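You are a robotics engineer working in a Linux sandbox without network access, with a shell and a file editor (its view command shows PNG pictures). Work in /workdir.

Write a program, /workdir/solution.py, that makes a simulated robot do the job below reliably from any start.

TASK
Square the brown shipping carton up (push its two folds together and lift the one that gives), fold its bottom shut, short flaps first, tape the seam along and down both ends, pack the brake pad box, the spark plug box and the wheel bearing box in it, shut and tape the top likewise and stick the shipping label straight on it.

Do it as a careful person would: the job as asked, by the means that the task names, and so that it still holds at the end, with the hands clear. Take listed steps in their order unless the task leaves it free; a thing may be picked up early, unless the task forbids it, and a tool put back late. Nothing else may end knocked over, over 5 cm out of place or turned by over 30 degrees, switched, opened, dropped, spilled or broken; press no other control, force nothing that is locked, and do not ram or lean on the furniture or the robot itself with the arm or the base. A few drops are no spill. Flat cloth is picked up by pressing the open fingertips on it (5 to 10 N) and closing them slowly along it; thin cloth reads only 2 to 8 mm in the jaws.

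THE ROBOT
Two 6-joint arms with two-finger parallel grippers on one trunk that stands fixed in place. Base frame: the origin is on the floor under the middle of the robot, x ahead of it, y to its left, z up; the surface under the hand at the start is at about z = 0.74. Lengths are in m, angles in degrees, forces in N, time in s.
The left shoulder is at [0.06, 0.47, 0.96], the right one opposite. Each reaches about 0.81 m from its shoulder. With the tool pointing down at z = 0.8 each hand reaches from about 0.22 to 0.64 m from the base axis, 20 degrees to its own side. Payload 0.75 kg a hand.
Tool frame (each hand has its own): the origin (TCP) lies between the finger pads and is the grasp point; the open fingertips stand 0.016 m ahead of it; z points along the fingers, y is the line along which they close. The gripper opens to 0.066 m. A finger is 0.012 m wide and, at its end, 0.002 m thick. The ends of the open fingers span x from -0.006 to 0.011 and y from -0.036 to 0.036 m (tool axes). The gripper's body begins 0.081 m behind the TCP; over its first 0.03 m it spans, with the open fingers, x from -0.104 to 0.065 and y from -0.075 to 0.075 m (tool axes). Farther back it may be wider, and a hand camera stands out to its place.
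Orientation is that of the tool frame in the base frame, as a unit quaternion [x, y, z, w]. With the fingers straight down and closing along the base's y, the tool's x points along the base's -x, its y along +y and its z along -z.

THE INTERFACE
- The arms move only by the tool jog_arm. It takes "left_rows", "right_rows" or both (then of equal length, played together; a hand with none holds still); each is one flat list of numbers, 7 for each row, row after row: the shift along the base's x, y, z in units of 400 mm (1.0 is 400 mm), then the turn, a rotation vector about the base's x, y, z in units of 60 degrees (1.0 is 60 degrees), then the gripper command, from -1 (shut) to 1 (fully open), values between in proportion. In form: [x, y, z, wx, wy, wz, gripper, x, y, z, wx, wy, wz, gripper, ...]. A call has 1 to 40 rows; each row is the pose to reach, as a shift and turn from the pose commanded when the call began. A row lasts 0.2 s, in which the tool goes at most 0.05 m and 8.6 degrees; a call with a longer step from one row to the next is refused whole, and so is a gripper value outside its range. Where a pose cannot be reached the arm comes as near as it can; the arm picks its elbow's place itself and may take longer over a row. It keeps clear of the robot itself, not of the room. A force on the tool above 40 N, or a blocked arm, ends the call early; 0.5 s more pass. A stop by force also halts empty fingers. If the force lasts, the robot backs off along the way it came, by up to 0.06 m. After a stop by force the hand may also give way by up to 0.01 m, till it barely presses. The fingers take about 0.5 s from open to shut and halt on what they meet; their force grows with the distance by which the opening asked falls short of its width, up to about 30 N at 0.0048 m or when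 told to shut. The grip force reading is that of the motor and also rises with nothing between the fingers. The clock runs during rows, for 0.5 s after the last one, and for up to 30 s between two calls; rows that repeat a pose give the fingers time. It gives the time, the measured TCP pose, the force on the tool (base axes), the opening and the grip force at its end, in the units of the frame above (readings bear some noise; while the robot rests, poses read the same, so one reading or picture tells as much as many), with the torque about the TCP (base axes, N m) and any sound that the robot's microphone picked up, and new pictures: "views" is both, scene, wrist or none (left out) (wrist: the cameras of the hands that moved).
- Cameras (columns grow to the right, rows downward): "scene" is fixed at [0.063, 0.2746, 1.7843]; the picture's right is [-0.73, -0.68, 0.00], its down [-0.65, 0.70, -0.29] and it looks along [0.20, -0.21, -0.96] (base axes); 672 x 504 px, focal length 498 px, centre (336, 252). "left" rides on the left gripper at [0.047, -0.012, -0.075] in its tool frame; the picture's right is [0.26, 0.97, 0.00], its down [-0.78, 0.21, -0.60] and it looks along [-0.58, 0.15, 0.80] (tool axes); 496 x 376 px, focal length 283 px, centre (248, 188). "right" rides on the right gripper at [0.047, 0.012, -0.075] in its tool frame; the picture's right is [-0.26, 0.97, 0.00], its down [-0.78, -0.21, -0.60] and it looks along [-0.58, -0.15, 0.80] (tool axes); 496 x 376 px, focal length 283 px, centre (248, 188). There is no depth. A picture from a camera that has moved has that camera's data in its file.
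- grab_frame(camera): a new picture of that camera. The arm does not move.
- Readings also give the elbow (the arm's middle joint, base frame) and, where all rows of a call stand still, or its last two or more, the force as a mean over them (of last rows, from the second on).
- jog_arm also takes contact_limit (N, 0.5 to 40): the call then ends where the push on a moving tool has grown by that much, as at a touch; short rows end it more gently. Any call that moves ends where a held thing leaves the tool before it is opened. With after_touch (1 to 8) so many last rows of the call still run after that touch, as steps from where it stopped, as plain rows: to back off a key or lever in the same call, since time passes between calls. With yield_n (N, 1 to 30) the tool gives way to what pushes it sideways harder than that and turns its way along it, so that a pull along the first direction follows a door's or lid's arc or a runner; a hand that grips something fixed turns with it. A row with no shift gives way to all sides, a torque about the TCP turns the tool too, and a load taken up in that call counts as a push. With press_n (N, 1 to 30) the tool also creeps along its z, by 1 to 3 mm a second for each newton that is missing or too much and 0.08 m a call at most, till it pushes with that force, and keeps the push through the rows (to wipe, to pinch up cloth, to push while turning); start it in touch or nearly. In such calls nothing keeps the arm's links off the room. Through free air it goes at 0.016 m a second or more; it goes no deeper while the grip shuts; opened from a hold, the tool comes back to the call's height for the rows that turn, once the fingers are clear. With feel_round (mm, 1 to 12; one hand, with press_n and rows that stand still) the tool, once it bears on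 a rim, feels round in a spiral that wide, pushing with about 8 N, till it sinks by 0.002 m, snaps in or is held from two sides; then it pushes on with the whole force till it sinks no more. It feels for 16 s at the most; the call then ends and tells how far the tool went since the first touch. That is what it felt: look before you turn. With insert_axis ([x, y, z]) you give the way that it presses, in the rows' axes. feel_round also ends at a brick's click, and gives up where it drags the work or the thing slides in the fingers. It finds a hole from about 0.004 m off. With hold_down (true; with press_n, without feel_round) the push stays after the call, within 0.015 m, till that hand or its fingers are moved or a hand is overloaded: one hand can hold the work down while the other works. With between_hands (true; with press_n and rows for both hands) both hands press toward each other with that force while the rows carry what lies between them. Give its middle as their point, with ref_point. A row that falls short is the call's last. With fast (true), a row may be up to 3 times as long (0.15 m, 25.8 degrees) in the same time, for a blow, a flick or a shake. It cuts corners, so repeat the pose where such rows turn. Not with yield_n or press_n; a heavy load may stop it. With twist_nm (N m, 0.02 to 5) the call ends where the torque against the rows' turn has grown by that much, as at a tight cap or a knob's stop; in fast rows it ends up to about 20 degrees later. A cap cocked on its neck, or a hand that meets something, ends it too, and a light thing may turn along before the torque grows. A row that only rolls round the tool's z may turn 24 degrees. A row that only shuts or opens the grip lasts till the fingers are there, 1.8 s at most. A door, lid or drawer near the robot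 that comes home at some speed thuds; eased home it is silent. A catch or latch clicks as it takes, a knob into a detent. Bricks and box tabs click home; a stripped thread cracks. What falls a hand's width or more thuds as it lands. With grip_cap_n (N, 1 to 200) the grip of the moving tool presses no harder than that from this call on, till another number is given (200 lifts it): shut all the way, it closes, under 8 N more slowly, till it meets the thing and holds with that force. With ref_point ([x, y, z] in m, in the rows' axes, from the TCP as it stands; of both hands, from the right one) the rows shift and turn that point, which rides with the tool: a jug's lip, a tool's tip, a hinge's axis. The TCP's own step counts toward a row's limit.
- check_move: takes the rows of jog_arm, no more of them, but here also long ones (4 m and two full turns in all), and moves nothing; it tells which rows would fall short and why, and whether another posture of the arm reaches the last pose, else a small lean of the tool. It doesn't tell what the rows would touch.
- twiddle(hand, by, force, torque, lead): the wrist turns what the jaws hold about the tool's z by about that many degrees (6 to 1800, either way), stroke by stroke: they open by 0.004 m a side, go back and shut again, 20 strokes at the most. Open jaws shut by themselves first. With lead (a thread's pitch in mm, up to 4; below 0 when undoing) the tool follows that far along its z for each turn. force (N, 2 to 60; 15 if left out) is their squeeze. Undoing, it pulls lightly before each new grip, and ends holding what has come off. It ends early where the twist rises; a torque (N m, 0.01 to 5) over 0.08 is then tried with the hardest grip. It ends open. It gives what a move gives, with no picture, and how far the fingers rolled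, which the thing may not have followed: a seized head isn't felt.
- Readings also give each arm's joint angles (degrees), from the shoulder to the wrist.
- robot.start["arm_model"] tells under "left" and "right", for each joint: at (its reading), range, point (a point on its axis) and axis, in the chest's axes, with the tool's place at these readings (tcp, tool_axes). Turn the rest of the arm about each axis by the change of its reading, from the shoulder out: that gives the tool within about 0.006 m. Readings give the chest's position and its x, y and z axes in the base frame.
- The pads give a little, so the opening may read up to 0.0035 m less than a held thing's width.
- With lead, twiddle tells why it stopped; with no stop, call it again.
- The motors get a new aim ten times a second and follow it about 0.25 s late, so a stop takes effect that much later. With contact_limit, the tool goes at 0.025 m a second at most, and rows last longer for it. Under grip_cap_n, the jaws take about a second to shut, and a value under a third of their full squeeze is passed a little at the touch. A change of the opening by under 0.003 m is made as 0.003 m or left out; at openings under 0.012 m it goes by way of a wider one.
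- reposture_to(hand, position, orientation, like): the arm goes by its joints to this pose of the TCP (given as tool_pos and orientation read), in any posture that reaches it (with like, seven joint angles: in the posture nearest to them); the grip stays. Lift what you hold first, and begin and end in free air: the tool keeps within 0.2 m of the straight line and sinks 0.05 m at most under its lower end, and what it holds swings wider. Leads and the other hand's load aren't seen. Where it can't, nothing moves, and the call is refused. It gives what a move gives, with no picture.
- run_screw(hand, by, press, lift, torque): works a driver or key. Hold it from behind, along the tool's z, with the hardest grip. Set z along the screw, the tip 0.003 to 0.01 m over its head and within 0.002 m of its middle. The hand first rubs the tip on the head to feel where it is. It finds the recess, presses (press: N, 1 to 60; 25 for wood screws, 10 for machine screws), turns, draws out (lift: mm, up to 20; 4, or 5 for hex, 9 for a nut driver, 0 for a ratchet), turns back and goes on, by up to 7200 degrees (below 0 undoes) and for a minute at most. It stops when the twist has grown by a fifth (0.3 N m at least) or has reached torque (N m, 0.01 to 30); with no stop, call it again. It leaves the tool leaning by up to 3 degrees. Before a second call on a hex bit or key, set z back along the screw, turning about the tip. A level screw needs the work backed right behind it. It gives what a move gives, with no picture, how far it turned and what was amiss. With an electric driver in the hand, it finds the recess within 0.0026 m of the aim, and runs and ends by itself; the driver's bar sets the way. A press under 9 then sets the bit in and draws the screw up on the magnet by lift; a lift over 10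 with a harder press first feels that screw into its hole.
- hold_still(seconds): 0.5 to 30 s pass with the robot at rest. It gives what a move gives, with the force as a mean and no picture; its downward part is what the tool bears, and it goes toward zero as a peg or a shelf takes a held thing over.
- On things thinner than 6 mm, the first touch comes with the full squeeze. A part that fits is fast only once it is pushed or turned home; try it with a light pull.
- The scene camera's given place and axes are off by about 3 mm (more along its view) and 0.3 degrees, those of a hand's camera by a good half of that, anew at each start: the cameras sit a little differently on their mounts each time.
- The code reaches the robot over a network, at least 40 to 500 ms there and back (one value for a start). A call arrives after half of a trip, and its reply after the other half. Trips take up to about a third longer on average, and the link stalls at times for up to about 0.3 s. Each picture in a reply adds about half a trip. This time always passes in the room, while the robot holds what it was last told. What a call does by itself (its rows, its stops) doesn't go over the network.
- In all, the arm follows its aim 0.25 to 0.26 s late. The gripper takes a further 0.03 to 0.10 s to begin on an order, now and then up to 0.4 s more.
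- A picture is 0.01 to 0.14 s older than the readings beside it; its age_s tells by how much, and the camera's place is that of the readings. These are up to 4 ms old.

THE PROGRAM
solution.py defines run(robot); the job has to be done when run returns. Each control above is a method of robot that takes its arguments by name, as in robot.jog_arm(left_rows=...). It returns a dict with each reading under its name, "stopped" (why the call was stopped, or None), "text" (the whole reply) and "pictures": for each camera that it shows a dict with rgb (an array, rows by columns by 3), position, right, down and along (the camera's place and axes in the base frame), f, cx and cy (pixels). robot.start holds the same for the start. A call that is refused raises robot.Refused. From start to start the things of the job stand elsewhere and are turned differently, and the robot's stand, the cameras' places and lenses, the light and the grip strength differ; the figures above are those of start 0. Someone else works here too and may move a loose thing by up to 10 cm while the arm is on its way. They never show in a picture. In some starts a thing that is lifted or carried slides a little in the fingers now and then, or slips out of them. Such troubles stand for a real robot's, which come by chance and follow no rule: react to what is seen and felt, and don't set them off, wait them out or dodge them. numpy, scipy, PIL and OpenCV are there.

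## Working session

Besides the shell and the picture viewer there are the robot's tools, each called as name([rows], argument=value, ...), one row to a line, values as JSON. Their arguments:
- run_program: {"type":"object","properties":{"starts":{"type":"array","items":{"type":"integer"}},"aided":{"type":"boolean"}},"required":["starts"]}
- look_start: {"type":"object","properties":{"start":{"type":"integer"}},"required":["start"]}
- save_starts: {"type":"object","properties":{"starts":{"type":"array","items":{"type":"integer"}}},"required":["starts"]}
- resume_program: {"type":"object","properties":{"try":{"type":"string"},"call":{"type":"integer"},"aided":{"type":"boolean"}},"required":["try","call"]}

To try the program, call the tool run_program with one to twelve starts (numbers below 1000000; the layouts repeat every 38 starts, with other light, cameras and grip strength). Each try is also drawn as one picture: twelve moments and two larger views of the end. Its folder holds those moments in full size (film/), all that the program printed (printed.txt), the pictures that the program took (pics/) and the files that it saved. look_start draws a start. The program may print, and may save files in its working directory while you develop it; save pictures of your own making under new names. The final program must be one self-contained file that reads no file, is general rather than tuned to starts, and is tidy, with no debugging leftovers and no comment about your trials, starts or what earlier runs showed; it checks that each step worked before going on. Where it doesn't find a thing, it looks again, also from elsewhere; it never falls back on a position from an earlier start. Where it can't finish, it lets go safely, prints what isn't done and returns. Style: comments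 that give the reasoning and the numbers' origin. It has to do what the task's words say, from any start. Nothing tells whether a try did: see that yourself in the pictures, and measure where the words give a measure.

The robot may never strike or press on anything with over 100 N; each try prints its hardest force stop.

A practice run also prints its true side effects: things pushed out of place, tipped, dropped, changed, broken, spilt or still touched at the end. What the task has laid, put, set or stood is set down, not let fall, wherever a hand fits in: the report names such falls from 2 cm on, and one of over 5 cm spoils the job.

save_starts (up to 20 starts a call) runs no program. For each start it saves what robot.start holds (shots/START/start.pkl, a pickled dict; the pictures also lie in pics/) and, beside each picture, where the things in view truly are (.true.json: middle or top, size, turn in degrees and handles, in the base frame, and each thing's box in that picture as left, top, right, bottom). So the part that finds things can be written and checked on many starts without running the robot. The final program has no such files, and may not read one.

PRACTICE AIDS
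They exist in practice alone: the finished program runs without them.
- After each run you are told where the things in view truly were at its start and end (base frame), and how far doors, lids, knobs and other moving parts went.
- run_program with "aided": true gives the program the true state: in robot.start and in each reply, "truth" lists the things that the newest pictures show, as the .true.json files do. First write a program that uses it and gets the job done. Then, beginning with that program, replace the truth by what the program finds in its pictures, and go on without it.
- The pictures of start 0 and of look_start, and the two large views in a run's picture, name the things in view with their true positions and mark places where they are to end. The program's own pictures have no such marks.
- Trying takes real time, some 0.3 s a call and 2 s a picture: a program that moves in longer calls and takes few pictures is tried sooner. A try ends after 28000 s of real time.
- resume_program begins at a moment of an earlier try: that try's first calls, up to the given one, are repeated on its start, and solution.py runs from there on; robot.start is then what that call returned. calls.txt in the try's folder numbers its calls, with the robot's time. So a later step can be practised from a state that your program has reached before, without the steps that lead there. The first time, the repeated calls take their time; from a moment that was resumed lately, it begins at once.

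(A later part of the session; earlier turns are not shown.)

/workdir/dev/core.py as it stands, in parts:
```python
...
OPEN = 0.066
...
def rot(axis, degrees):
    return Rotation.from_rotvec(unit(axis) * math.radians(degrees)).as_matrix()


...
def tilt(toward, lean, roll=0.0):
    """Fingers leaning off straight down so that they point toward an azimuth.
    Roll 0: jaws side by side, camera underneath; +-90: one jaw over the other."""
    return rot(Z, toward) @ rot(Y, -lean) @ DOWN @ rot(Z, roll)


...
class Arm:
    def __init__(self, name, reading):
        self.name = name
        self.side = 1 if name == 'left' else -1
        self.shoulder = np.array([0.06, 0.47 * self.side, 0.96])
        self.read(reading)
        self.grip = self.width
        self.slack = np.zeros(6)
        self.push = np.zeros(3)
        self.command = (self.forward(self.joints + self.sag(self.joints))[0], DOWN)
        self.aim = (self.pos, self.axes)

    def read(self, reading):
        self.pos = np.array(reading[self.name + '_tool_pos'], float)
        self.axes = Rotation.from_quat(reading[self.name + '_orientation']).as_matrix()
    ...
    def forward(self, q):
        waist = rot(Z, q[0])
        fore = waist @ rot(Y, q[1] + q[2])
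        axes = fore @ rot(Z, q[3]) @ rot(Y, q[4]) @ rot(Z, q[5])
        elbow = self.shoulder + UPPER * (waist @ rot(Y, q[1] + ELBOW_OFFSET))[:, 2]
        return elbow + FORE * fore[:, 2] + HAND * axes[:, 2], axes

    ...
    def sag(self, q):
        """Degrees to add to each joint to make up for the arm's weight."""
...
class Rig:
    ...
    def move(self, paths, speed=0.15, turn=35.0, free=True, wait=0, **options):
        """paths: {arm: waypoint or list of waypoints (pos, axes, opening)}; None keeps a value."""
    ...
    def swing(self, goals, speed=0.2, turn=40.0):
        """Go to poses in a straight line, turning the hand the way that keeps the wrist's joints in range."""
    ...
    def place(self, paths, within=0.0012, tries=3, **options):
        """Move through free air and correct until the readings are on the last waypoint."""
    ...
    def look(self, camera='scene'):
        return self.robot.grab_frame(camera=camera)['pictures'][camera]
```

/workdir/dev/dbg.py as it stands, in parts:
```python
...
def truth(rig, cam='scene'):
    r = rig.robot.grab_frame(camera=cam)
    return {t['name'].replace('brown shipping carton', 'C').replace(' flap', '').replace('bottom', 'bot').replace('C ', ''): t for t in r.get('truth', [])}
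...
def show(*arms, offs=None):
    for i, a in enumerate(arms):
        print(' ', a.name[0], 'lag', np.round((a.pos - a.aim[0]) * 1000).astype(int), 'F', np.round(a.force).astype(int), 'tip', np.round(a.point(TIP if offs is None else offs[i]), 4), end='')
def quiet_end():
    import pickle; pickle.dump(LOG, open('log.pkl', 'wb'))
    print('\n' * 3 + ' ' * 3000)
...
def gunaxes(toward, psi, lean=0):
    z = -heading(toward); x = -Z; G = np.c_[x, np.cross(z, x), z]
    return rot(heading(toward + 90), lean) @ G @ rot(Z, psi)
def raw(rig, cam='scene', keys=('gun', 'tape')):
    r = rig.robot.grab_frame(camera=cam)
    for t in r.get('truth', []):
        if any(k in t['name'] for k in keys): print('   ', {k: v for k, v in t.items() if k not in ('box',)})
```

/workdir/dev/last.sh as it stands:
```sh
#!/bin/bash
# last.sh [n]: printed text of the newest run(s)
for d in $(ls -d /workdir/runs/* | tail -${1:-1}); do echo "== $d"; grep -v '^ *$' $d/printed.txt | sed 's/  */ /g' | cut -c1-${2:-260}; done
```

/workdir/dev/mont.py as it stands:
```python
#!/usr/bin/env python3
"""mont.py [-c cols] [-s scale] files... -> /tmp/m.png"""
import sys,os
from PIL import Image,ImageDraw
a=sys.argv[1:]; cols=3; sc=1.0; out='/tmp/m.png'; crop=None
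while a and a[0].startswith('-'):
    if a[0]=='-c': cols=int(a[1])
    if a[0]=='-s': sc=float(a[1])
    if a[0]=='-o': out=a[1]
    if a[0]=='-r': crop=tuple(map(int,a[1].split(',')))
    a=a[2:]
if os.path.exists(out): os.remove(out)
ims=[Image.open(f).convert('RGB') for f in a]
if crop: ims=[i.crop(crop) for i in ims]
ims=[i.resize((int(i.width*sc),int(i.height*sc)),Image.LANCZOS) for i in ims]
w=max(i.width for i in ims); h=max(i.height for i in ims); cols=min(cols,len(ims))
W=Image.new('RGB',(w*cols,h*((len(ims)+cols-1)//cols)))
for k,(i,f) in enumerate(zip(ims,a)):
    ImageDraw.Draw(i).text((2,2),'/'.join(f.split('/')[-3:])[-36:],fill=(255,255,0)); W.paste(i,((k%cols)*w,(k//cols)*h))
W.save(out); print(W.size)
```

run_program(starts=[14], aided=true)

```text
start 14: the program ran to its end; ended at 30 s after 25 calls; force stops 0; side effects: sp gun is still touched; picture: runs/024_start14/film.png
truly, at the start (base frame, m): brown shipping carton middle [0.408, 0.105, 0.742], turned -90.0 degrees; brake pad box middle [0.298, 0.289, 0.755], turned -132.0 degrees; brown shipping carton inside top [0.363, 0.105, 0.828], turned -90.0 degrees; spark plug box middle [0.37, 0.435, 0.752], turned 118.0 degrees; wheel bearing box middle [0.273, -0.29, 0.752], turned -84.0 degrees; shipping label middle [0.493, 0.355, 0.815], turned -90.0 degrees; brown shipping carton back bottom flap middle [0.314, -0.065, 0.752], turned to 0.0 degrees (shut 90.0, open 0.0); label feeder middle [0.519, 0.355, 0.777], turned -90.0 degrees; brown shipping carton back wall middle [0.408, -0.065, 0.752], turned to 178.0 degrees (shut 90.0, open 0.0); brown shipping carton front bottom flap middle [0.314, 0.105, 0.742], turned to 0.0 degrees (shut 90.0, open 0.0); brown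 shipping carton left bottom flap middle [0.318, 0.14, 0.749], turned to 0.0 degrees (shut 90.0, open 0.0); brown shipping carton left wall middle [0.408, 0.14, 0.749], turned to 2.0 degrees (shut 90.0, open 0.0); brown shipping carton back top flap middle [0.502, -0.065, 0.752], turned to 0.0 degrees (shut 90.0, open 0.0); brown shipping carton front top flap middle [0.502, 0.105, 0.742], turned to 0.0 degrees (shut 90.0, open 0.0); brown shipping carton left top flap middle [0.498, 0.14, 0.749], turned to 0.0 degrees (shut 90.0, open 0.0); red tape gun middle [0.432, -0.331, 0.769], turned 10.0 degrees
truly, at the end (base frame, m): brake pad box middle [0.298, 0.289, 0.755], turned -132.0 degrees; brown shipping carton inside top [0.363, 0.105, 0.828], turned -90.0 degrees; spark plug box middle [0.37, 0.435, 0.752], turned 118.0 degrees; wheel bearing box middle [0.273, -0.29, 0.752], turned -84.0 degrees; shipping label middle [0.493, 0.355, 0.815], turned -90.0 degrees; red tape gun middle [0.435, -0.137, 0.958], turned -22.0 degrees; brown shipping carton left wall middle [0.408, 0.14, 0.749], turned to 2.0 degrees (shut 90.0, open 0.0); brown shipping carton left bottom flap middle [0.318, 0.14, 0.749], turned to 0.0 degrees (shut 90.0, open 0.0); brown shipping carton left top flap middle [0.498, 0.14, 0.749], turned to 0.0 degrees (shut 90.0, open 0.0); brown shipping carton front bottom flap middle [0.314, 0.105, 0.742], turned to 0.0 degrees (shut 90.0, open 0.0); brown shipping carton front top flap middle [0.502, 0.105, 0.742], turned to 0.0 degrees (shut 90.0, open 0.0); brown shipping carton back wall middle [0.408, -0.065, 0.752], turned to 178.0 degrees (shut 90.0, open 0.0); label feeder middle [0.519, 0.355, 0.777], turned -90.0 degrees; brown shipping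 carton back bottom flap middle [0.314, -0.065, 0.752], turned to 0.0 degrees (shut 90.0, open 0.0); brown shipping carton back top flap middle [0.502, -0.065, 0.752], turned to 0.0 degrees (shut 90.0, open 0.0); leaflet middle [0.762, 0.02, 0.873], turned -90.0 degrees
truly, parts that move: brown shipping carton back bottom flap turns from 90 (shut) to 0 (open) degrees: 0 at the start, 0 to 0 on the way, 0 at the end; brown shipping carton back wall turns from 90 (shut) to 0 (open) degrees: 178 at the start, 178 to 178 on the way, 178 at the end; brown shipping carton front bottom flap turns from 90 (shut) to 0 (open) degrees: 0 at the start, 0 to 0 on the way, 0 at the end; brown shipping carton left bottom flap turns from 90 (shut) to 0 (open) degrees: 0 at the start, 0 to 0 on the way, 0 at the end; brown shipping carton left wall turns from 90 (shut) to 0 (open) degrees: 2 at the start, 2 to 2 on the way, 2 at the end; brown shipping carton back top flap turns from 90 (shut) to 0 (open) degrees: 0 at the start, 0 to 0 on the way, 0 at the end; brown shipping carton front top flap turns from 90 (shut) to 0 (open) degrees: 0 at the start, 0 to 0 on the way, 0 at the end; brown shipping carton left top flap turns from 90 (shut) to 0 (open) degrees: 0 at the start, 0 to 0 on the way, 0 at the end
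```

```bash
cd /workdir; dev/last.sh; d=$(ls -d runs/* | tail -1); ls $d/pics/*.png; python dev/mont.py -c 3 -s 0.8 $(ls $d/pics/*.png | tail -6)
```

```text
== /workdir/runs/024_start14
 r lag [0 0 0] F [-4 0 2] tip [ 0.3907 -0.3546 0.7493] {'name': 'red tape gun', 'centre': [0.432, -0.331, 0.769], 'size': [0.307, 0.125, 0.058], 'yaw': 10.0, 'tilt': 0, 'foot_top_z': [0.74, 0.798], 'handles': [[0.343, -0.364, 0.769]]}
 r lag [1 0 0] F [-4 -1 2] tip [ 0.3913 -0.3542 0.7492]0.0218 30.3
 {'name': 'red tape gun', 'centre': [0.432, -0.33, 0.769], 'size': [0.307, 0.125, 0.058], 'yaw': 9.0, 'tilt': 0, 'foot_top_z': [0.74, 0.798], 'handles': [[0.343, -0.362, 0.769]]}
 r lag [-3 0 -4] F [ 0 0 -8] tip [ 0.3874 -0.3559 0.7793]0.0218 [-0.11, 0.16, 0.0]
 {'name': 'red tape gun', 'centre': [0.429, -0.33, 0.791], 'size': [0.307, 0.125, 0.058], 'yaw': 10.0, 'tilt': 10, 'foot_top_z': [0.735, 0.847], 'handles': [[0.342, -0.364, 0.807]]}
 r lag [-2 -2 -5] F [ 1 0 -7] tip [ 0.3881 -0.3572 0.8981]0.0218 [-0.08, 0.24, -0.01]
 {'name': 'red tape gun', 'centre': [0.429, -0.335, 0.887], 'size': [0.307, 0.125, 0.058], 'yaw': 8.0, 'tilt': 36, 'foot_top_z': [0.771, 1.004], 'handles': [[0.357, -0.363, 0.943]]}
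 r lag [ 0 0 -7] F [ 1 0 -7] tip [ 0.3906 -0.356 1.0264] {'name': 'red tape gun', 'centre': [0.431, -0.336, 1.013], 'size': [0.307, 0.125, 0.058], 'yaw': 7.0, 'tilt': 40, 'foot_top_z': [0.889, 1.136], 'handles': [[0.362, -0.362, 1.073]]}
 r lag [0 0 0] F [ 3 6 -5] tip [ 0.4246 -0.1179 1.0276] {'name': 'red tape gun', 'centre': [0.436, -0.141, 0.998], 'size': [0.307, 0.125, 0.058], 'yaw': -23.0, 'tilt': 124, 'foot_top_z': [0.844, 1.153], 'handles': [[0.381, -0.102, 1.066]]}
 r lag [0 0 0] F [ 0 0 -7] tip [ 0.423 -0.1149 0.9864] {'name': 'red tape gun', 'centre': [0.435, -0.137, 0.958], 'size': [0.307, 0.125, 0.058], 'yaw': -22.0, 'tilt': 125, 'foot_top_z': [0.805, 1.111], 'handles': [[0.378, -0.098, 1.024]]}
runs/024_start14/pics/000_left.png
runs/024_start14/pics/000_right.png
runs/024_start14/pics/000_scene.png
runs/024_start14/pics/008_scene.png
runs/024_start14/pics/010_scene.png
runs/024_start14/pics/012_scene.png
runs/024_start14/pics/014_scene.png
runs/024_start14/pics/016_scene.png
runs/024_start14/pics/020_scene.png
runs/024_start14/pics/021_left.png
runs/024_start14/pics/026_scene.png
runs/024_start14/pics/027_left.png
(1611, 806)
```

View /tmp/m.png

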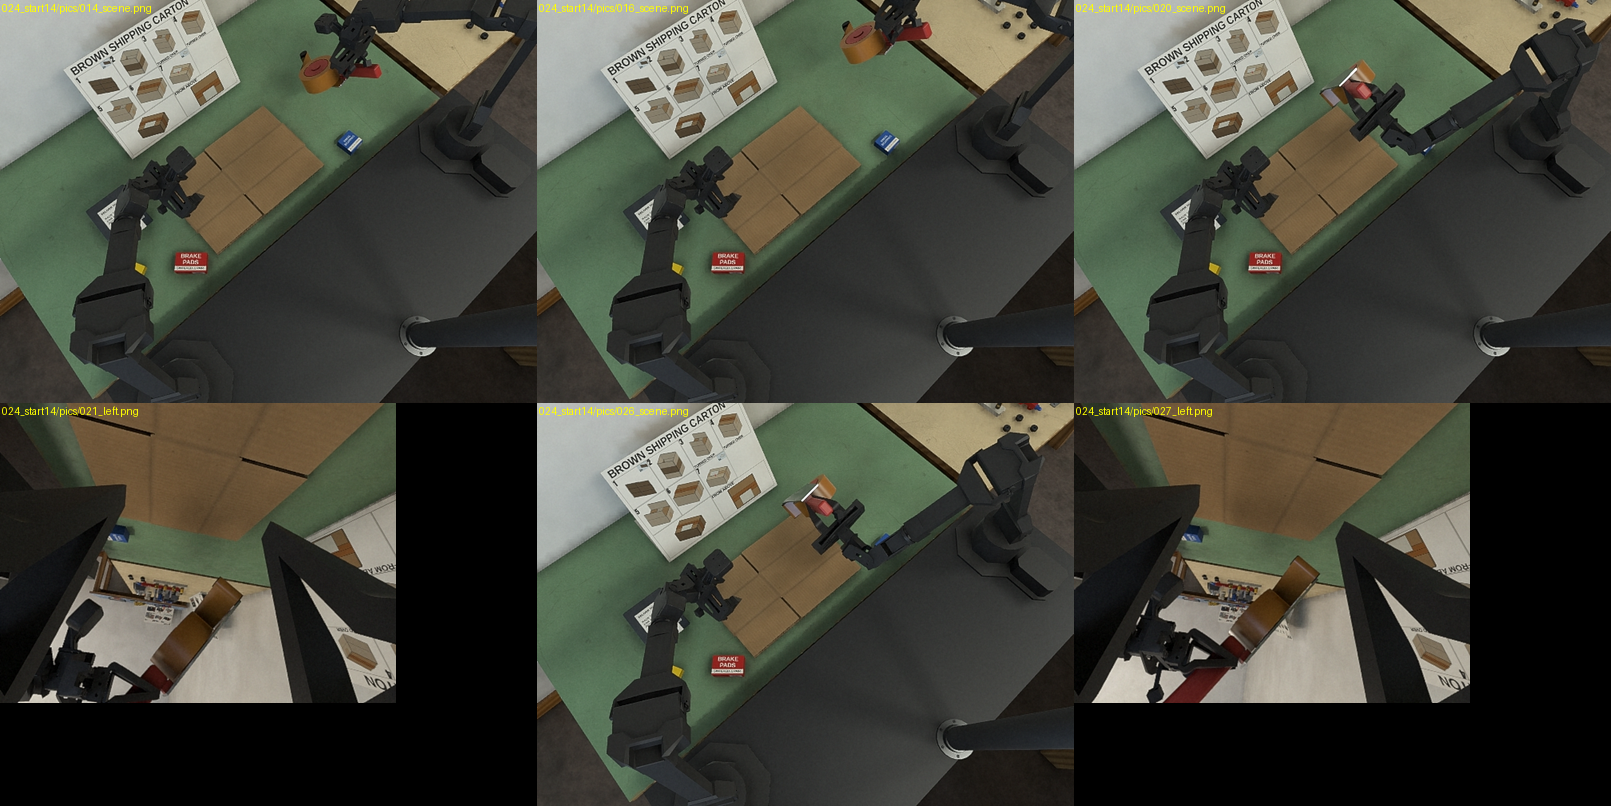

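```bash
cd /workdir; cat > dev/e9.py <<'E'
def run(robot):
    rig=Rig(robot); L,R=rig.arms
    ROLLER=np.array([0.1415,-0.0485,0]); GRIP=np.array([-0.042,-0.017,-0.002])
    G0=rot(Z,10); c=np.array([0.432,-0.331,0.769]); p=c+G0@GRIP; A=G0@tilt(0,33)
    rig.move({R:(p+0.1*Z,A,OPEN),L:([0.40,0.20,0.86],tilt(-90,30,0),OPEN)})
    rig.place({R:(p+0.035*Z,A)},speed=0.1)
    rig.place({R:(p,A)},speed=0.05); show(R); raw(rig)
    rig.move({R:(None,None,0)},wait=5,free=False); show(R); print(R.width,R.squeeze); raw(rig)
    rig.move({R:(p+0.1*Z,A,None,3*Z)},speed=0.05,free=False); show(R); print(R.width,rig.reading['right_moment']); raw(rig)
    def pose(P,psi):
        G=gunaxes(0,psi); return np.array(P)+G@(GRIP-ROLLER),G@tilt(0,38)
    rig.move({R:(p+0.28*Z,A)},speed=0.1,free=False); show(R); raw(rig)
    rig.swing({R:pose([0.408,-0.15,0.85],20)}); show(R); raw(rig)
    rig.place({R:pose([0.408,-0.15,0.785],20)}); show(R); raw(rig); rig.look('left')
    rig.move({R:pose([0.408,-0.15,0.764],20)+(None,-5*Z)},speed=0.03,free=False); show(R); raw(rig); rig.look('left')
    rig.move({R:pose([0.408,-0.10,0.764],20)},speed=0.03,free=False); show(R); raw(rig,keys=('gun','tape','front wall')); rig.look('left')
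    rig.move({R:pose([0.408,-0.03,0.764],20)},speed=0.03,free=False); show(R); raw(rig); rig.look('left')
    for psi in (-10,-30,-40):
        rig.move({R:[pose([0.408,-0.03,0.764],q) for q in (psi+15,psi+10,psi+5,psi)]},speed=0.06,free=False); show(R); raw(rig); rig.look('left')
    quiet_end()
E
cat dev/core.py dev/dbg.py dev/e9.py > solution.py
```

```text
(no output)
```

run_program(starts=[14], aided=true)

```text
start 14: the program ran to its end; ended at 44 s after 37 calls; force stops 0; side effects: sp gun is still touched; picture: runs/025_start14/film.png
truly, at the start (base frame, m): brown shipping carton middle [0.408, 0.105, 0.742], turned -90.0 degrees; brake pad box middle [0.298, 0.289, 0.755], turned -132.0 degrees; brown shipping carton inside top [0.363, 0.105, 0.828], turned -90.0 degrees; spark plug box middle [0.37, 0.435, 0.752], turned 118.0 degrees; wheel bearing box middle [0.273, -0.29, 0.752], turned -84.0 degrees; shipping label middle [0.493, 0.355, 0.815], turned -90.0 degrees; brown shipping carton back bottom flap middle [0.314, -0.065, 0.752], turned to 0.0 degrees (shut 90.0, open 0.0); label feeder middle [0.519, 0.355, 0.777], turned -90.0 degrees; brown shipping carton back wall middle [0.408, -0.065, 0.752], turned to 178.0 degrees (shut 90.0, open 0.0); brown shipping carton front bottom flap middle [0.314, 0.105, 0.742], turned to 0.0 degrees (shut 90.0, open 0.0); brown shipping carton left bottom flap middle [0.318, 0.14, 0.749], turned to 0.0 degrees (shut 90.0, open 0.0); brown shipping carton left wall middle [0.408, 0.14, 0.749], turned to 2.0 degrees (shut 90.0, open 0.0); brown shipping carton back top flap middle [0.502, -0.065, 0.752], turned to 0.0 degrees (shut 90.0, open 0.0); brown shipping carton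 front top flap middle [0.502, 0.105, 0.742], turned to 0.0 degrees (shut 90.0, open 0.0); brown shipping carton left top flap middle [0.498, 0.14, 0.749], turned to 0.0 degrees (shut 90.0, open 0.0); red tape gun middle [0.432, -0.331, 0.769], turned 10.0 degrees
truly, at the end (base frame, m): brake pad box middle [0.298, 0.289, 0.755], turned -132.0 degrees; brown shipping carton inside top [0.363, 0.104, 0.83], turned -90.0 degrees; spark plug box middle [0.37, 0.435, 0.752], turned 118.0 degrees; wheel bearing box middle [0.273, -0.29, 0.752], turned -84.0 degrees; shipping label middle [0.493, 0.355, 0.815], turned -90.0 degrees; red tape gun middle [0.411, -0.158, 0.84], turned 87.0 degrees; brown shipping carton left wall middle [0.408, 0.14, 0.751], turned to 2.0 degrees (shut 90.0, open 0.0); brown shipping carton right wall middle [0.408, -0.1, 0.744], turned to 2.0 degrees (shut 90.0, open 0.0); brown shipping carton left bottom flap middle [0.318, 0.14, 0.751], turned to 0.0 degrees (shut 90.0, open 0.0); brown shipping carton left top flap middle [0.498, 0.14, 0.751], turned to 0.0 degrees (shut 90.0, open 0.0); brown shipping carton back wall middle [0.408, -0.065, 0.751], turned to 178.0 degrees (shut 90.0, open 0.0); brown shipping carton right top flap middle [0.498, -0.1, 0.744], turned to 0.0 degrees (shut 90.0, open 0.0); brown shipping carton front bottom flap middle [0.314, 0.105, 0.743], turned to 0.0 degrees (shut 90.0, open 0.0); brown shipping carton front top flap middle [0.502, 0.105, 0.743], turned to 0.0 degrees (shut 90.0, open 0.0); brown shipping carton back top flap middle [0.502, -0.065, 0.751], turned to 0.0 degrees (shut 90.0, open 0.0); brown shipping carton back bottom flap middle [0.314, -0.065, 0.751], turned to 0.0 degrees (shut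 90.0, open 0.0)
truly, parts that move: brown shipping carton back bottom flap turns from 90 (shut) to 0 (open) degrees: 0 at the start, 0 to 0 on the way, 0 at the end; brown shipping carton back wall turns from 90 (shut) to 0 (open) degrees: 178 at the start, 178 to 178 on the way, 178 at the end; brown shipping carton front bottom flap turns from 90 (shut) to 0 (open) degrees: 0 at the start, 0 to 0 on the way, 0 at the end; brown shipping carton left bottom flap turns from 90 (shut) to 0 (open) degrees: 0 at the start, 0 to 0 on the way, 0 at the end; brown shipping carton left wall turns from 90 (shut) to 0 (open) degrees: 2 at the start, 2 to 2 on the way, 2 at the end; brown shipping carton back top flap turns from 90 (shut) to 0 (open) degrees: 0 at the start, 0 to 0 on the way, 0 at the end; brown shipping carton front top flap turns from 90 (shut) to 0 (open) degrees: 0 at the start, 0 to 0 on the way, 0 at the end; brown shipping carton left top flap turns from 90 (shut) to 0 (open) degrees: 0 at the start, 0 to 0 on the way, 0 at the end
```

```bash
cd /workdir; dev/last.sh | sed "s/'size': \[[^]]*\], //; s/'name': //"; d=$(ls -d runs/* | tail -1); python dev/mont.py -c 3 -s 1 $(ls $d/pics/*left.png | tail -6)
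```

```text
== /workdir/runs/025_start14
 r lag [0 0 0] F [-3 0 3] tip [ 0.4026 -0.3541 0.754 ] {'red tape gun', 'centre': [0.432, -0.331, 0.769], 'yaw': 10.0, 'tilt': 0, 'foot_top_z': [0.74, 0.798], 'handles': [[0.343, -0.364, 0.769]]}
 r lag [1 0 0] F [-2 -1 4] tip [ 0.4037 -0.3538 0.7541]0.022 30.2
 {'red tape gun', 'centre': [0.432, -0.325, 0.769], 'yaw': 9.0, 'tilt': 0, 'foot_top_z': [0.74, 0.798], 'handles': [[0.343, -0.357, 0.769]]}
 r lag [-1 -1 -1] F [ 2 0 -7] tip [ 0.4007 -0.3546 0.8525]0.0218 [-0.03, 0.19, 0.01]
 {'red tape gun', 'centre': [0.426, -0.332, 0.859], 'yaw': 10.0, 'tilt': 8, 'foot_top_z': [0.808, 0.911], 'handles': [[0.338, -0.365, 0.873]]}
 r lag [-1 0 -3] F [ 0 2 -7] tip [ 0.4003 -0.354 1.0308] {'red tape gun', 'centre': [0.425, -0.334, 1.038], 'yaw': 9.0, 'tilt': 9, 'foot_top_z': [0.985, 1.091], 'handles': [[0.337, -0.366, 1.052]]}
 r lag [0 0 0] F [-3 -7 -6] tip [ 0.4204 -0.1194 1.0237] {'red tape gun', 'centre': [0.414, -0.143, 1.012], 'yaw': -79.0, 'tilt': 94, 'foot_top_z': [0.845, 1.179], 'handles': [[0.408, -0.096, 1.094]]}
 r lag [0 0 0] F [ 0 0 -2] tip [ 0.4226 -0.1201 0.9588] {'red tape gun', 'centre': [0.416, -0.142, 0.947], 'yaw': -77.0, 'tilt': 94, 'foot_top_z': [0.779, 1.114], 'handles': [[0.409, -0.095, 1.029]]}
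 r lag [ -3 -3 -14] F [-1 1 -2] tip [ 0.4188 -0.1236 0.9243] {'red tape gun', 'centre': [0.412, -0.146, 0.913], 'yaw': -82.0, 'tilt': 93, 'foot_top_z': [0.746, 1.08], 'handles': [[0.407, -0.096, 0.994]]}
 r lag [ -2 -3 -15] F [-2 -7 -2] tip [ 0.4197 -0.0738 0.9235] {'red tape gun', 'centre': [0.412, -0.096, 0.913], 'yaw': -82.0, 'tilt': 93, 'foot_top_z': [0.746, 1.08], 'handles': [[0.407, -0.046, 0.994]]}
 r lag [ -1 -3 -12] F [-3 -9 -2] tip [ 0.4214 -0.0034 0.926 ] {'red tape gun', 'centre': [0.413, -0.027, 0.916], 'yaw': -81.0, 'tilt': 93, 'foot_top_z': [0.749, 1.083], 'handles': [[0.408, 0.023, 0.997]]}
 r lag [ 1 -3 -10] F [2 5 1] tip [ 0.4227 -0.0945 0.9198] {'red tape gun', 'centre': [0.416, -0.104, 0.897], 'yaw': 69.0, 'tilt': 93, 'foot_top_z': [0.734, 1.06], 'handles': [[0.41, -0.102, 0.992]]}
 r lag [ 0 -4 -11] F [ 3 4 -4] tip [ 0.422 -0.149 0.888] {'red tape gun', 'centre': [0.415, -0.144, 0.863], 'yaw': 84.0, 'tilt': 93, 'foot_top_z': [0.697, 1.028], 'handles': [[0.41, -0.176, 0.952]]}
 r lag [ -2 -5 -12] F [0 1 1] tip [ 0.4198 -0.1712 0.8649] {'red tape gun', 'centre': [0.411, -0.158, 0.84], 'yaw': 87.0, 'tilt': 92, 'foot_top_z': [0.682, 0.998], 'handles': [[0.408, -0.206, 0.922]]}
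(1488, 752)
```

View /tmp/m.png

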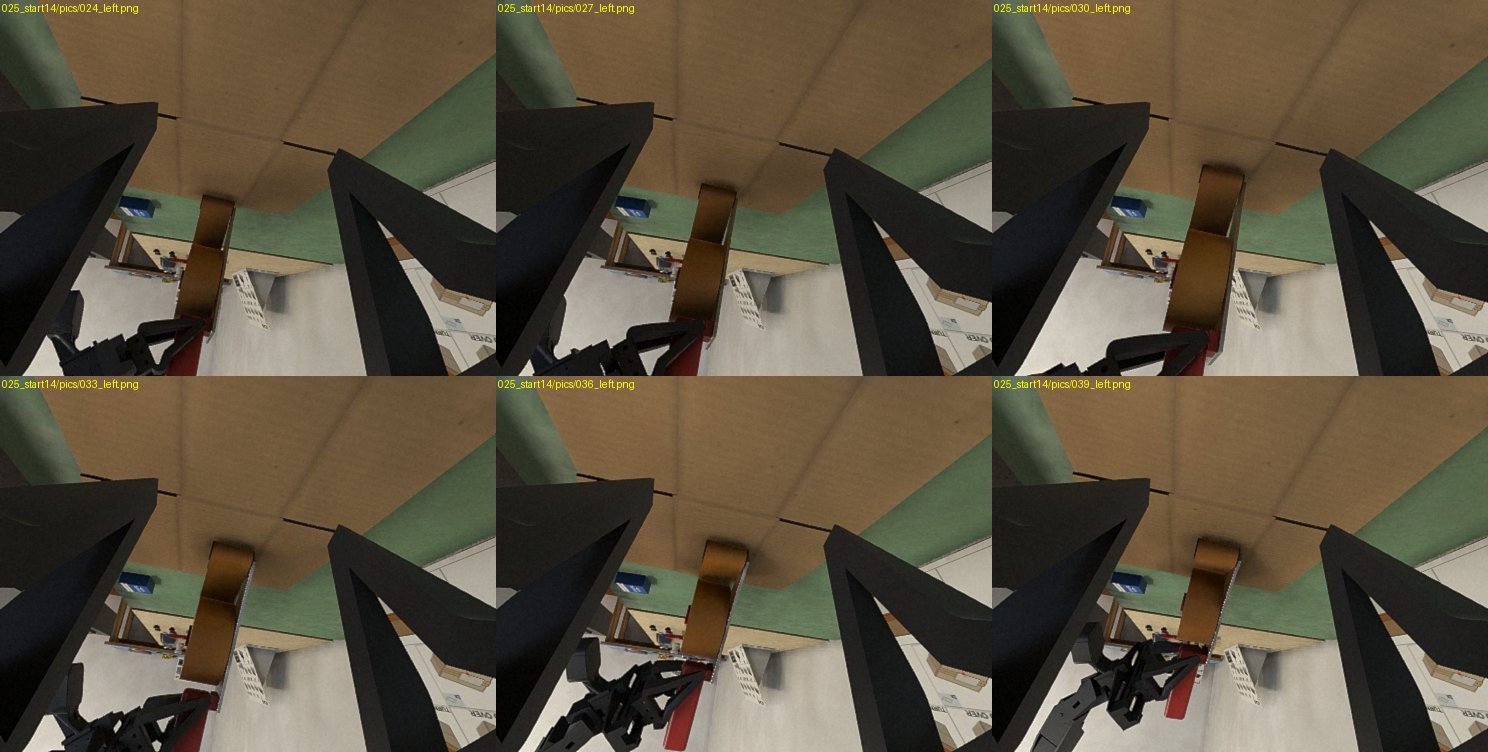

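```bash
cd /workdir; d=$(ls -d runs/* | tail -1); python dev/mont.py -c 3 -s 2 -r 220,60,480,300 $(ls $d/pics/*scene.png | tail -6)
```

```text
(1560, 960)
```

View /tmp/m.png

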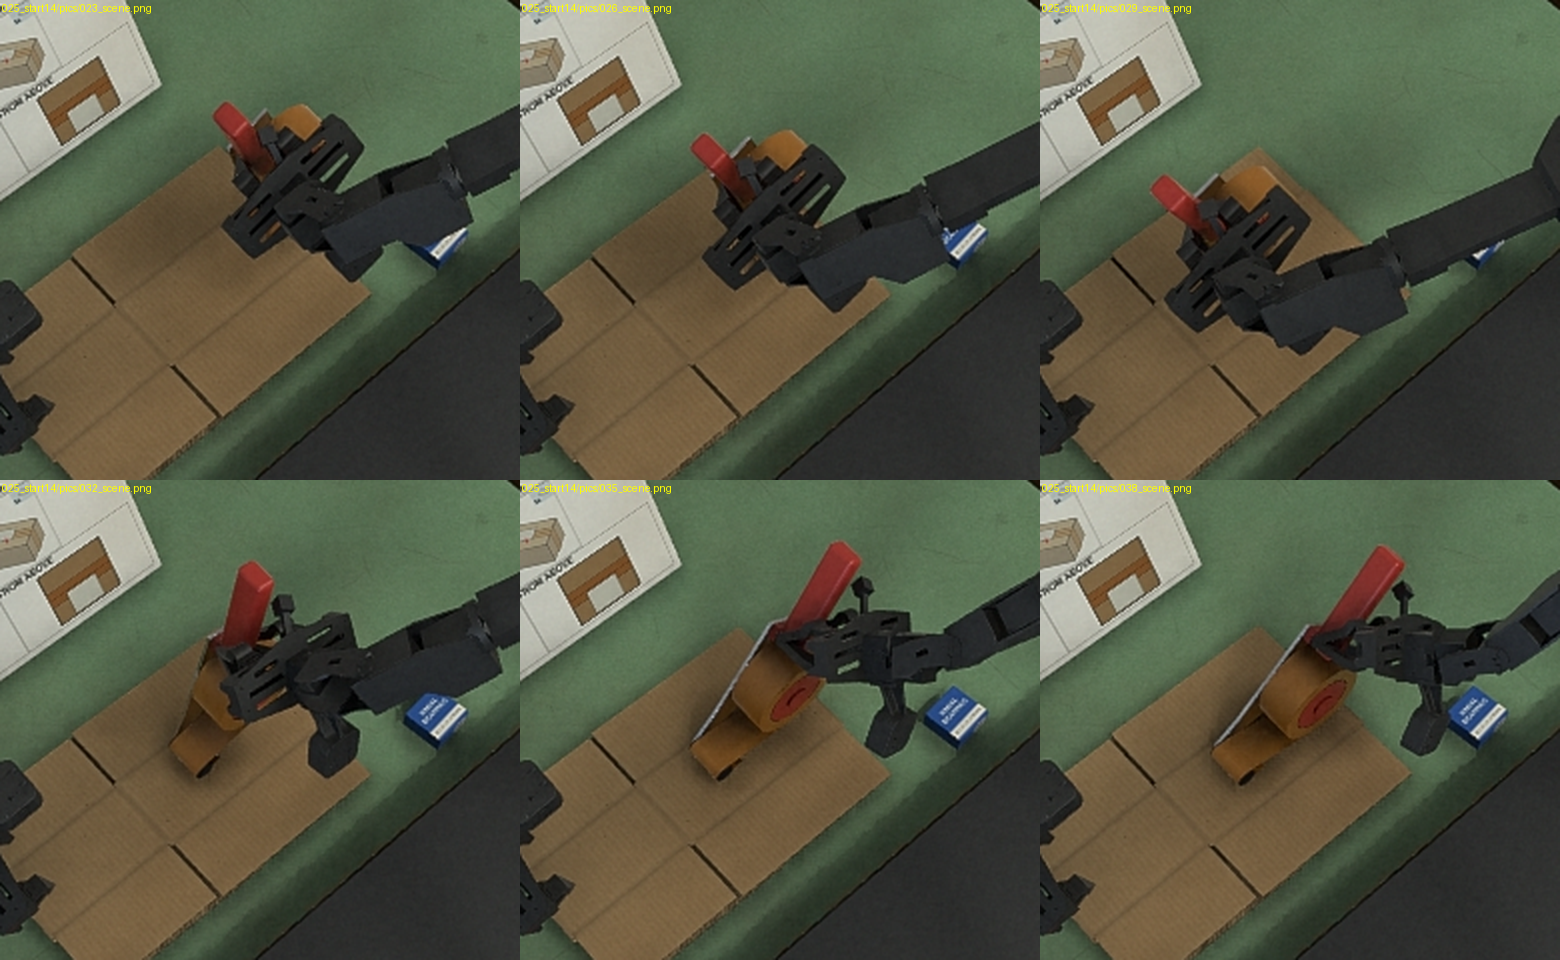

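```bash
cd /workdir; cat runs/025_start14/calls.txt | cut -c1-100 | sed -n 17,26p; python - <<'E'
import re
s=open('/workdir/dev/core.py').read()
s=s.replace("""        self.aim = (self.pos, self.axes)

    def read""","""        self.aim = (self.pos, self.axes)
        if reading['time_s'] > 0: self.command = self.forward(self.joints + self.sag(self.joints)); self.grip = 0 if self.squeeze > 8 else self.width  # DEBUG

    def read""",1)
open('/workdir/dev/core.py','w').write(s)
E
cat > dev/e10.py <<'E'
def run(robot):
    rig=Rig(robot); L,R=rig.arms
    ROLLER=np.array([0.1415,-0.0485,0]); GRIP=np.array([-0.042,-0.017,-0.002])
    def pose(P,psi):
        G=gunaxes(0,psi); return np.array(P)+G@(GRIP-ROLLER),G@tilt(0,40)
    def rep(): 
        show(R); T=truth(rig); print(np.round(rig.reading['right_moment'],2), T['red tape gun']['centre'],T['red tape gun']['tilt'], sorted(k for k in T if 'tape' in k), T.get('left wall',{}).get('centre'))
    rig.move({L:([0.40,0.30,0.95],tilt(-90,30,0),OPEN)})
    rig.place({R:pose([0.408,-0.15,0.775],30)}); rep()
    for F in (5,10,15):
        rig.move({R:pose([0.408,-0.15,0.757],30)+(None,-F*Z)},speed=0.03,free=False); rep()
    rig.move({R:pose([0.408,-0.10,0.757],30)},speed=0.03,free=False); rep()
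    rig.move({R:pose([0.408,-0.05,0.757],30)},speed=0.03,free=False); rep()
    rig.move({R:pose([0.408,-0.05,0.757],30)+(None,0*Z)},speed=0.03,free=False); rep()
    rig.move({R:pose([0.408,-0.04,0.80],30)},speed=0.03,free=False); rep()
    rig.move({R:[pose([0.408,-0.04,0.80],q) for q in (20,10,0,-10,-20)]},speed=0.1,free=False); rep()
    quiet_end()
E
cat dev/core.py dev/dbg.py dev/e10.py > solution.py
```

```text
17 25.9 s jog_arm
18 26.1 s grab_frame
19 26.3 s grab_frame
20 27.9 s jog_arm
21 28.1 s grab_frame
22 28.3 s grab_frame
23 30.9 s jog_arm
24 31.0 s grab_frame
25 31.3 s grab_frame
26 34.4 s jog_arm
```

resume_program(try="025_start14", call=17, aided=true)

```text
start 14: the program ran to its end; ended at 49 s after 22 calls; force stops 0; side effects: sp gun is still touched; picture: runs/026_start14/film.png
truly, at the start (base frame, m): brown shipping carton middle [0.408, 0.105, 0.742], turned -90.0 degrees; brake pad box middle [0.298, 0.289, 0.755], turned -132.0 degrees; brown shipping carton inside top [0.363, 0.105, 0.828], turned -90.0 degrees; spark plug box middle [0.37, 0.435, 0.752], turned 118.0 degrees; wheel bearing box middle [0.273, -0.29, 0.752], turned -84.0 degrees; shipping label middle [0.493, 0.355, 0.815], turned -90.0 degrees; brown shipping carton back bottom flap middle [0.314, -0.065, 0.752], turned to 0.0 degrees (shut 90.0, open 0.0); label feeder middle [0.519, 0.355, 0.777], turned -90.0 degrees; brown shipping carton back wall middle [0.408, -0.065, 0.752], turned to 178.0 degrees (shut 90.0, open 0.0); brown shipping carton front bottom flap middle [0.314, 0.105, 0.742], turned to 0.0 degrees (shut 90.0, open 0.0); brown shipping carton left bottom flap middle [0.318, 0.14, 0.749], turned to 0.0 degrees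 (shut 90.0, open 0.0); brown shipping carton left wall middle [0.408, 0.14, 0.749], turned to 2.0 degrees (shut 90.0, open 0.0); brown shipping carton back top flap middle [0.502, -0.065, 0.752], turned to 0.0 degrees (shut 90.0, open 0.0); brown shipping carton front top flap middle [0.502, 0.105, 0.742], turned to 0.0 degrees (shut 90.0, open 0.0); brown shipping carton left top flap middle [0.498, 0.14, 0.749], turned to 0.0 degrees (shut 90.0, open 0.0); red tape gun middle [0.432, -0.331, 0.769], turned 10.0 degrees
truly, at the end (base frame, m): brown shipping carton middle [0.408, 0.105, 0.742], turned -90.0 degrees; brake pad box middle [0.298, 0.289, 0.755], turned -132.0 degrees; brown shipping carton inside top [0.363, 0.105, 0.828], turned -90.0 degrees; spark plug box middle [0.37, 0.435, 0.752], turned 118.0 degrees; wheel bearing box middle [0.273, -0.29, 0.752], turned -84.0 degrees; shipping label middle [0.493, 0.355, 0.815], turned -90.0 degrees; red tape gun middle [0.416, -0.136, 0.926], turned 90.0 degrees; label feeder middle [0.519, 0.355, 0.777], turned -90.0 degrees; brown shipping carton back wall middle [0.408, -0.065, 0.752], turned to 178.0 degrees (shut 90.0, open 0.0); brown shipping carton back top flap middle [0.502, -0.065, 0.752], turned to 0.0 degrees (shut 90.0, open 0.0); brown shipping carton back bottom flap middle [0.314, -0.065, 0.752], turned to 0.0 degrees (shut 90.0, open 0.0); brown shipping carton left wall middle [0.408, 0.14, 0.749], turned to 2.0 degrees (shut 90.0, open 0.0); brown shipping carton left bottom flap middle [0.318, 0.14, 0.749], turned to 0.0 degrees (shut 90.0, open 0.0); brown shipping carton left top flap middle [0.498, 0.14, 0.749], turned to 0.0 degrees (shut 90.0, open 0.0); brown shipping carton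 front bottom flap middle [0.314, 0.105, 0.742], turned to -0.0 degrees (shut 90.0, open 0.0); brown shipping carton front top flap middle [0.502, 0.105, 0.742], turned to -0.0 degrees (shut 90.0, open 0.0)
truly, parts that move: brown shipping carton back bottom flap turns from 90 (shut) to 0 (open) degrees: 0 at the start, 0 to 0 on the way, 0 at the end; brown shipping carton back wall turns from 90 (shut) to 0 (open) degrees: 178 at the start, 178 to 178 on the way, 178 at the end; brown shipping carton front bottom flap turns from 90 (shut) to 0 (open) degrees: 0 at the start, 0 to 0 on the way, -0 at the end; brown shipping carton left bottom flap turns from 90 (shut) to 0 (open) degrees: 0 at the start, 0 to 0 on the way, 0 at the end; brown shipping carton left wall turns from 90 (shut) to 0 (open) degrees: 2 at the start, 2 to 2 on the way, 2 at the end; brown shipping carton back top flap turns from 90 (shut) to 0 (open) degrees: 0 at the start, 0 to 0 on the way, 0 at the end; brown shipping carton front top flap turns from 90 (shut) to 0 (open) degrees: 0 at the start, 0 to 0 on the way, -0 at the end; brown shipping carton left top flap turns from 90 (shut) to 0 (open) degrees: 0 at the start, 0 to 0 on the way, 0 at the end
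```

```bash
cd /workdir; dev/last.sh; d=$(ls -d runs/* | tail -1); python dev/mont.py -c 3 -s 2 -r 220,60,480,300 $(ls $d/pics/*scene.png | tail -3)
```

```text
== /workdir/runs/026_start14
 r lag [0 0 0] F [ 2 6 -5] tip [ 0.4221 -0.0913 0.9379][ 0.25 0.09 -0.08] [0.415, -0.116, 0.931] 92 ['red tape gun'] [0.408, 0.14, 0.749]
 r lag [-2 -2 -6] F [ 1 1 -1] tip [ 0.4201 -0.0927 0.917 ][ 0.13 0.1 -0.1 ] [0.412, -0.117, 0.911] 92 ['red tape gun'] [0.408, 0.14, 0.751]
 r lag [-3 -2 -9] F [0 2 6] tip [ 0.4192 -0.093 0.9141][-0.18 0.15 -0.15] [0.411, -0.118, 0.908] 92 ['red tape gun'] [0.408, 0.14, 0.754]
 r lag [ -3 -3 -10] F [0 2 8] tip [ 0.4189 -0.0936 0.9127][-0.39 0.03 -0.04] [0.411, -0.118, 0.908] 92 ['red tape gun'] [0.408, 0.14, 0.754]
 r lag [ 1 -8 -16] F [-2 -8 6] tip [ 0.4228 -0.0487 0.9075][-0.71 -0.05 0.1 ] [0.413, -0.075, 0.906] 90 ['red tape gun'] [0.408, 0.14, 0.754]
 r lag [ 3 -7 -18] F [ -3 -12 6] tip [0.4243 0.0015 0.9052][-0.79 -0.08 0.07] [0.413, -0.026, 0.905] 90 ['red tape gun'] [0.408, 0.14, 0.754]
 r lag [ 2 0 -8] F [ 3 6 -4] tip [0.4236 0.0096 0.9148][-0.05 0.15 -0.02] [0.412, -0.017, 0.911] 90 ['red tape gun'] [0.408, 0.14, 0.754]
 r lag [0 0 2] F [-3 -7 -4] tip [0.422 0.0197 0.9681][0.29 0.08 0. ] [0.409, -0.009, 0.961] 90 ['red tape gun'] [0.408, 0.14, 0.749]
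 r lag [ 2 -1 -1] F [ 4 5 -6] tip [ 0.4243 -0.1304 0.9509][-0.01 0.05 0.01] [0.416, -0.136, 0.926] 90 ['red tape gun'] [0.408, 0.14, 0.749]
(1560, 480)
```

View /tmp/m.png

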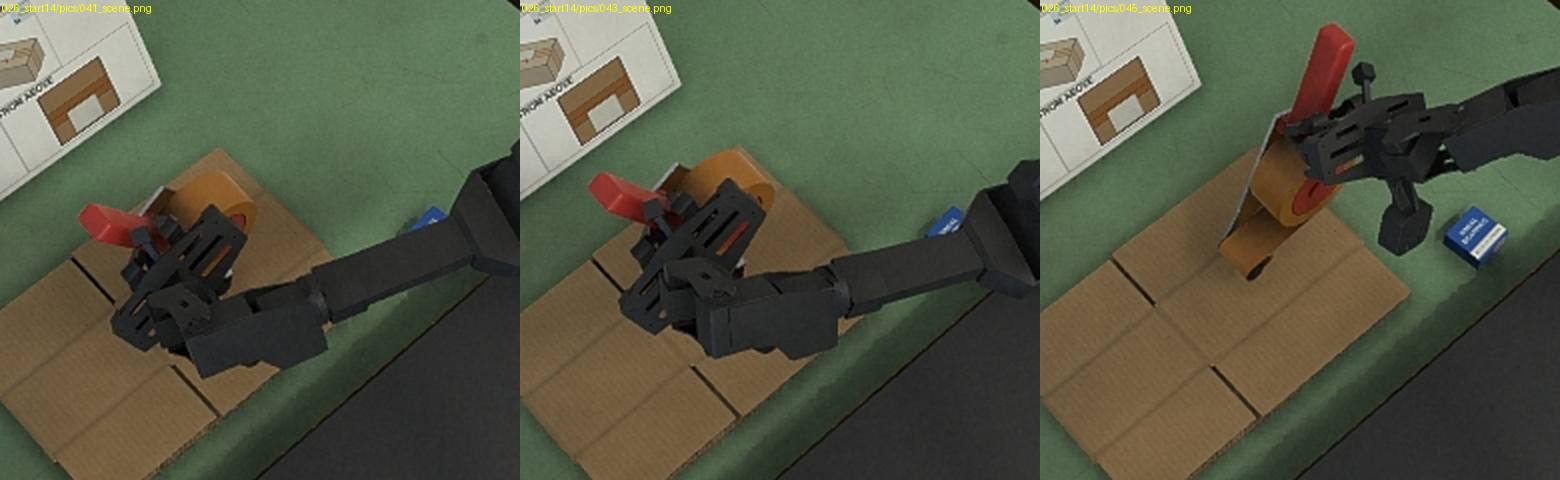

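```bash
cd /workdir; cat > dev/e10.py <<'E'
def run(robot):
    rig=Rig(robot); L,R=rig.arms
    ROLLER=np.array([0.1415,-0.0485,0]); GRIP=np.array([-0.042,-0.017,-0.002])
    def pose(P,psi):
        G=gunaxes(0,psi); return np.array(P)+G@(GRIP-ROLLER),G@tilt(0,40)
    def rep(): 
        show(R); T=truth(rig); print(np.round(rig.reading['right_moment'],2), T['red tape gun']['centre'],T['red tape gun']['tilt'], sorted(k for k in T if 'tape' in k), T.get('left wall',{}).get('centre'))
    rig.move({L:([0.40,0.30,0.95],tilt(-90,30,0),OPEN)})
    for x,y0,y1,psi,z in ((0.408,-0.10,-0.02,-30,0.757),(0.408,-0.02,-0.10,0,0.757),(0.408,-0.14,-0.08,55,0.757),(0.408,-0.30,-0.23,20,0.747)):
        rig.move({R:pose([x,y0,0.80],psi)})
        rig.place({R:pose([x,y0,z+0.018],psi)})
        rig.move({R:pose([x,y0,z],psi)+(None,-12*Z)},speed=0.03,free=False,wait=5); rep()
        rig.move({R:pose([x,y1,z],psi)},speed=0.03,free=False); show(R)
        rig.move({R:pose([x,y1,z],psi)+(None,0*Z)},speed=0.03,free=False)
        rig.move({R:pose([x,y1,0.81],psi)},speed=0.05); rep()
    quiet_end()
E
cat dev/core.py dev/dbg.py dev/e10.py > solution.py
```

```text
(no output)
```

resume_program(try="025_start14", call=17, aided=true)

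```text
start 14: the program ran to its end; ended at 86 s after 38 calls; force stops 0; side effects: sp gun is still touched; picture: runs/027_start14/film.png
truly, at the start (base frame, m): brown shipping carton middle [0.408, 0.105, 0.742], turned -90.0 degrees; brake pad box middle [0.298, 0.289, 0.755], turned -132.0 degrees; brown shipping carton inside top [0.363, 0.105, 0.828], turned -90.0 degrees; spark plug box middle [0.37, 0.435, 0.752], turned 118.0 degrees; wheel bearing box middle [0.273, -0.29, 0.752], turned -84.0 degrees; shipping label middle [0.493, 0.355, 0.815], turned -90.0 degrees; brown shipping carton back bottom flap middle [0.314, -0.065, 0.752], turned to 0.0 degrees (shut 90.0, open 0.0); label feeder middle [0.519, 0.355, 0.777], turned -90.0 degrees; brown shipping carton back wall middle [0.408, -0.065, 0.752], turned to 178.0 degrees (shut 90.0, open 0.0); brown shipping carton front bottom flap middle [0.314, 0.105, 0.742], turned to 0.0 degrees (shut 90.0, open 0.0); brown shipping carton left bottom flap middle [0.318, 0.14, 0.749], turned to 0.0 degrees (shut 90.0, open 0.0); brown shipping carton left wall middle [0.408, 0.14, 0.749], turned to 2.0 degrees (shut 90.0, open 0.0); brown shipping carton back top flap middle [0.502, -0.065, 0.752], turned to 0.0 degrees (shut 90.0, open 0.0); brown shipping carton front top flap middle [0.502, 0.105, 0.742], turned to 0.0 degrees (shut 90.0, open 0.0); brown shipping carton left top flap middle [0.498, 0.14, 0.749], turned to 0.0 degrees (shut 90.0, open 0.0); red tape gun middle [0.432, -0.331, 0.769], turned 10.0 degrees
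truly, at the end (base frame, m): brake pad box middle [0.298, 0.289, 0.755], turned -132.0 degrees; brown shipping carton inside top [0.363, 0.105, 0.828], turned -90.0 degrees; spark plug box middle [0.37, 0.435, 0.752], turned 118.0 degrees; wheel bearing box middle [0.273, -0.29, 0.752], turned -84.0 degrees; shipping label middle [0.493, 0.355, 0.815], turned -90.0 degrees; red tape gun middle [0.413, -0.221, 0.97], turned -91.0 degrees; label feeder middle [0.519, 0.355, 0.777], turned -90.0 degrees; brown shipping carton left wall middle [0.408, 0.14, 0.749], turned to 2.0 degrees (shut 90.0, open 0.0); brown shipping carton left bottom flap middle [0.318, 0.14, 0.749], turned to 0.0 degrees (shut 90.0, open 0.0); brown shipping carton left top flap middle [0.498, 0.14, 0.749], turned to 0.0 degrees (shut 90.0, open 0.0); brown shipping carton back wall middle [0.408, -0.065, 0.752], turned to 178.0 degrees (shut 90.0, open 0.0); brown shipping carton back top flap middle [0.502, -0.065, 0.752], turned to 0.0 degrees (shut 90.0, open 0.0); brown shipping carton back bottom flap middle [0.314, -0.065, 0.752], turned to 0.0 degrees (shut 90.0, open 0.0); brown shipping carton front bottom flap middle [0.314, 0.105, 0.742], turned to 0.0 degrees (shut 90.0, open 0.0); brown shipping carton front top flap middle [0.502, 0.105, 0.742], turned to 0.0 degrees (shut 90.0, open 0.0); leaflet middle [0.762, 0.02, 0.873], turned -90.0 degrees
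truly, parts that move: brown shipping carton back bottom flap turns from 90 (shut) to 0 (open) degrees: 0 at the start, 0 to 0 on the way, 0 at the end; brown shipping carton back wall turns from 90 (shut) to 0 (open) degrees: 178 at the start, 178 to 178 on the way, 178 at the end; brown shipping carton front bottom flap turns from 90 (shut) to 0 (open) degrees: 0 at the start, 0 to 0 on the way, 0 at the end; brown shipping carton left bottom flap turns from 90 (shut) to 0 (open) degrees: 0 at the start, 0 to 0 on the way, 0 at the end; brown shipping carton left wall turns from 90 (shut) to 0 (open) degrees: 2 at the start, 2 to 2 on the way, 2 at the end; brown shipping carton back top flap turns from 90 (shut) to 0 (open) degrees: 0 at the start, 0 to 0 on the way, 0 at the end; brown shipping carton front top flap turns from 90 (shut) to 0 (open) degrees: 0 at the start, 0 to 0 on the way, 0 at the end; brown shipping carton left top flap turns from 90 (shut) to 0 (open) degrees: 0 at the start, 0 to 0 on the way, 0 at the end
```

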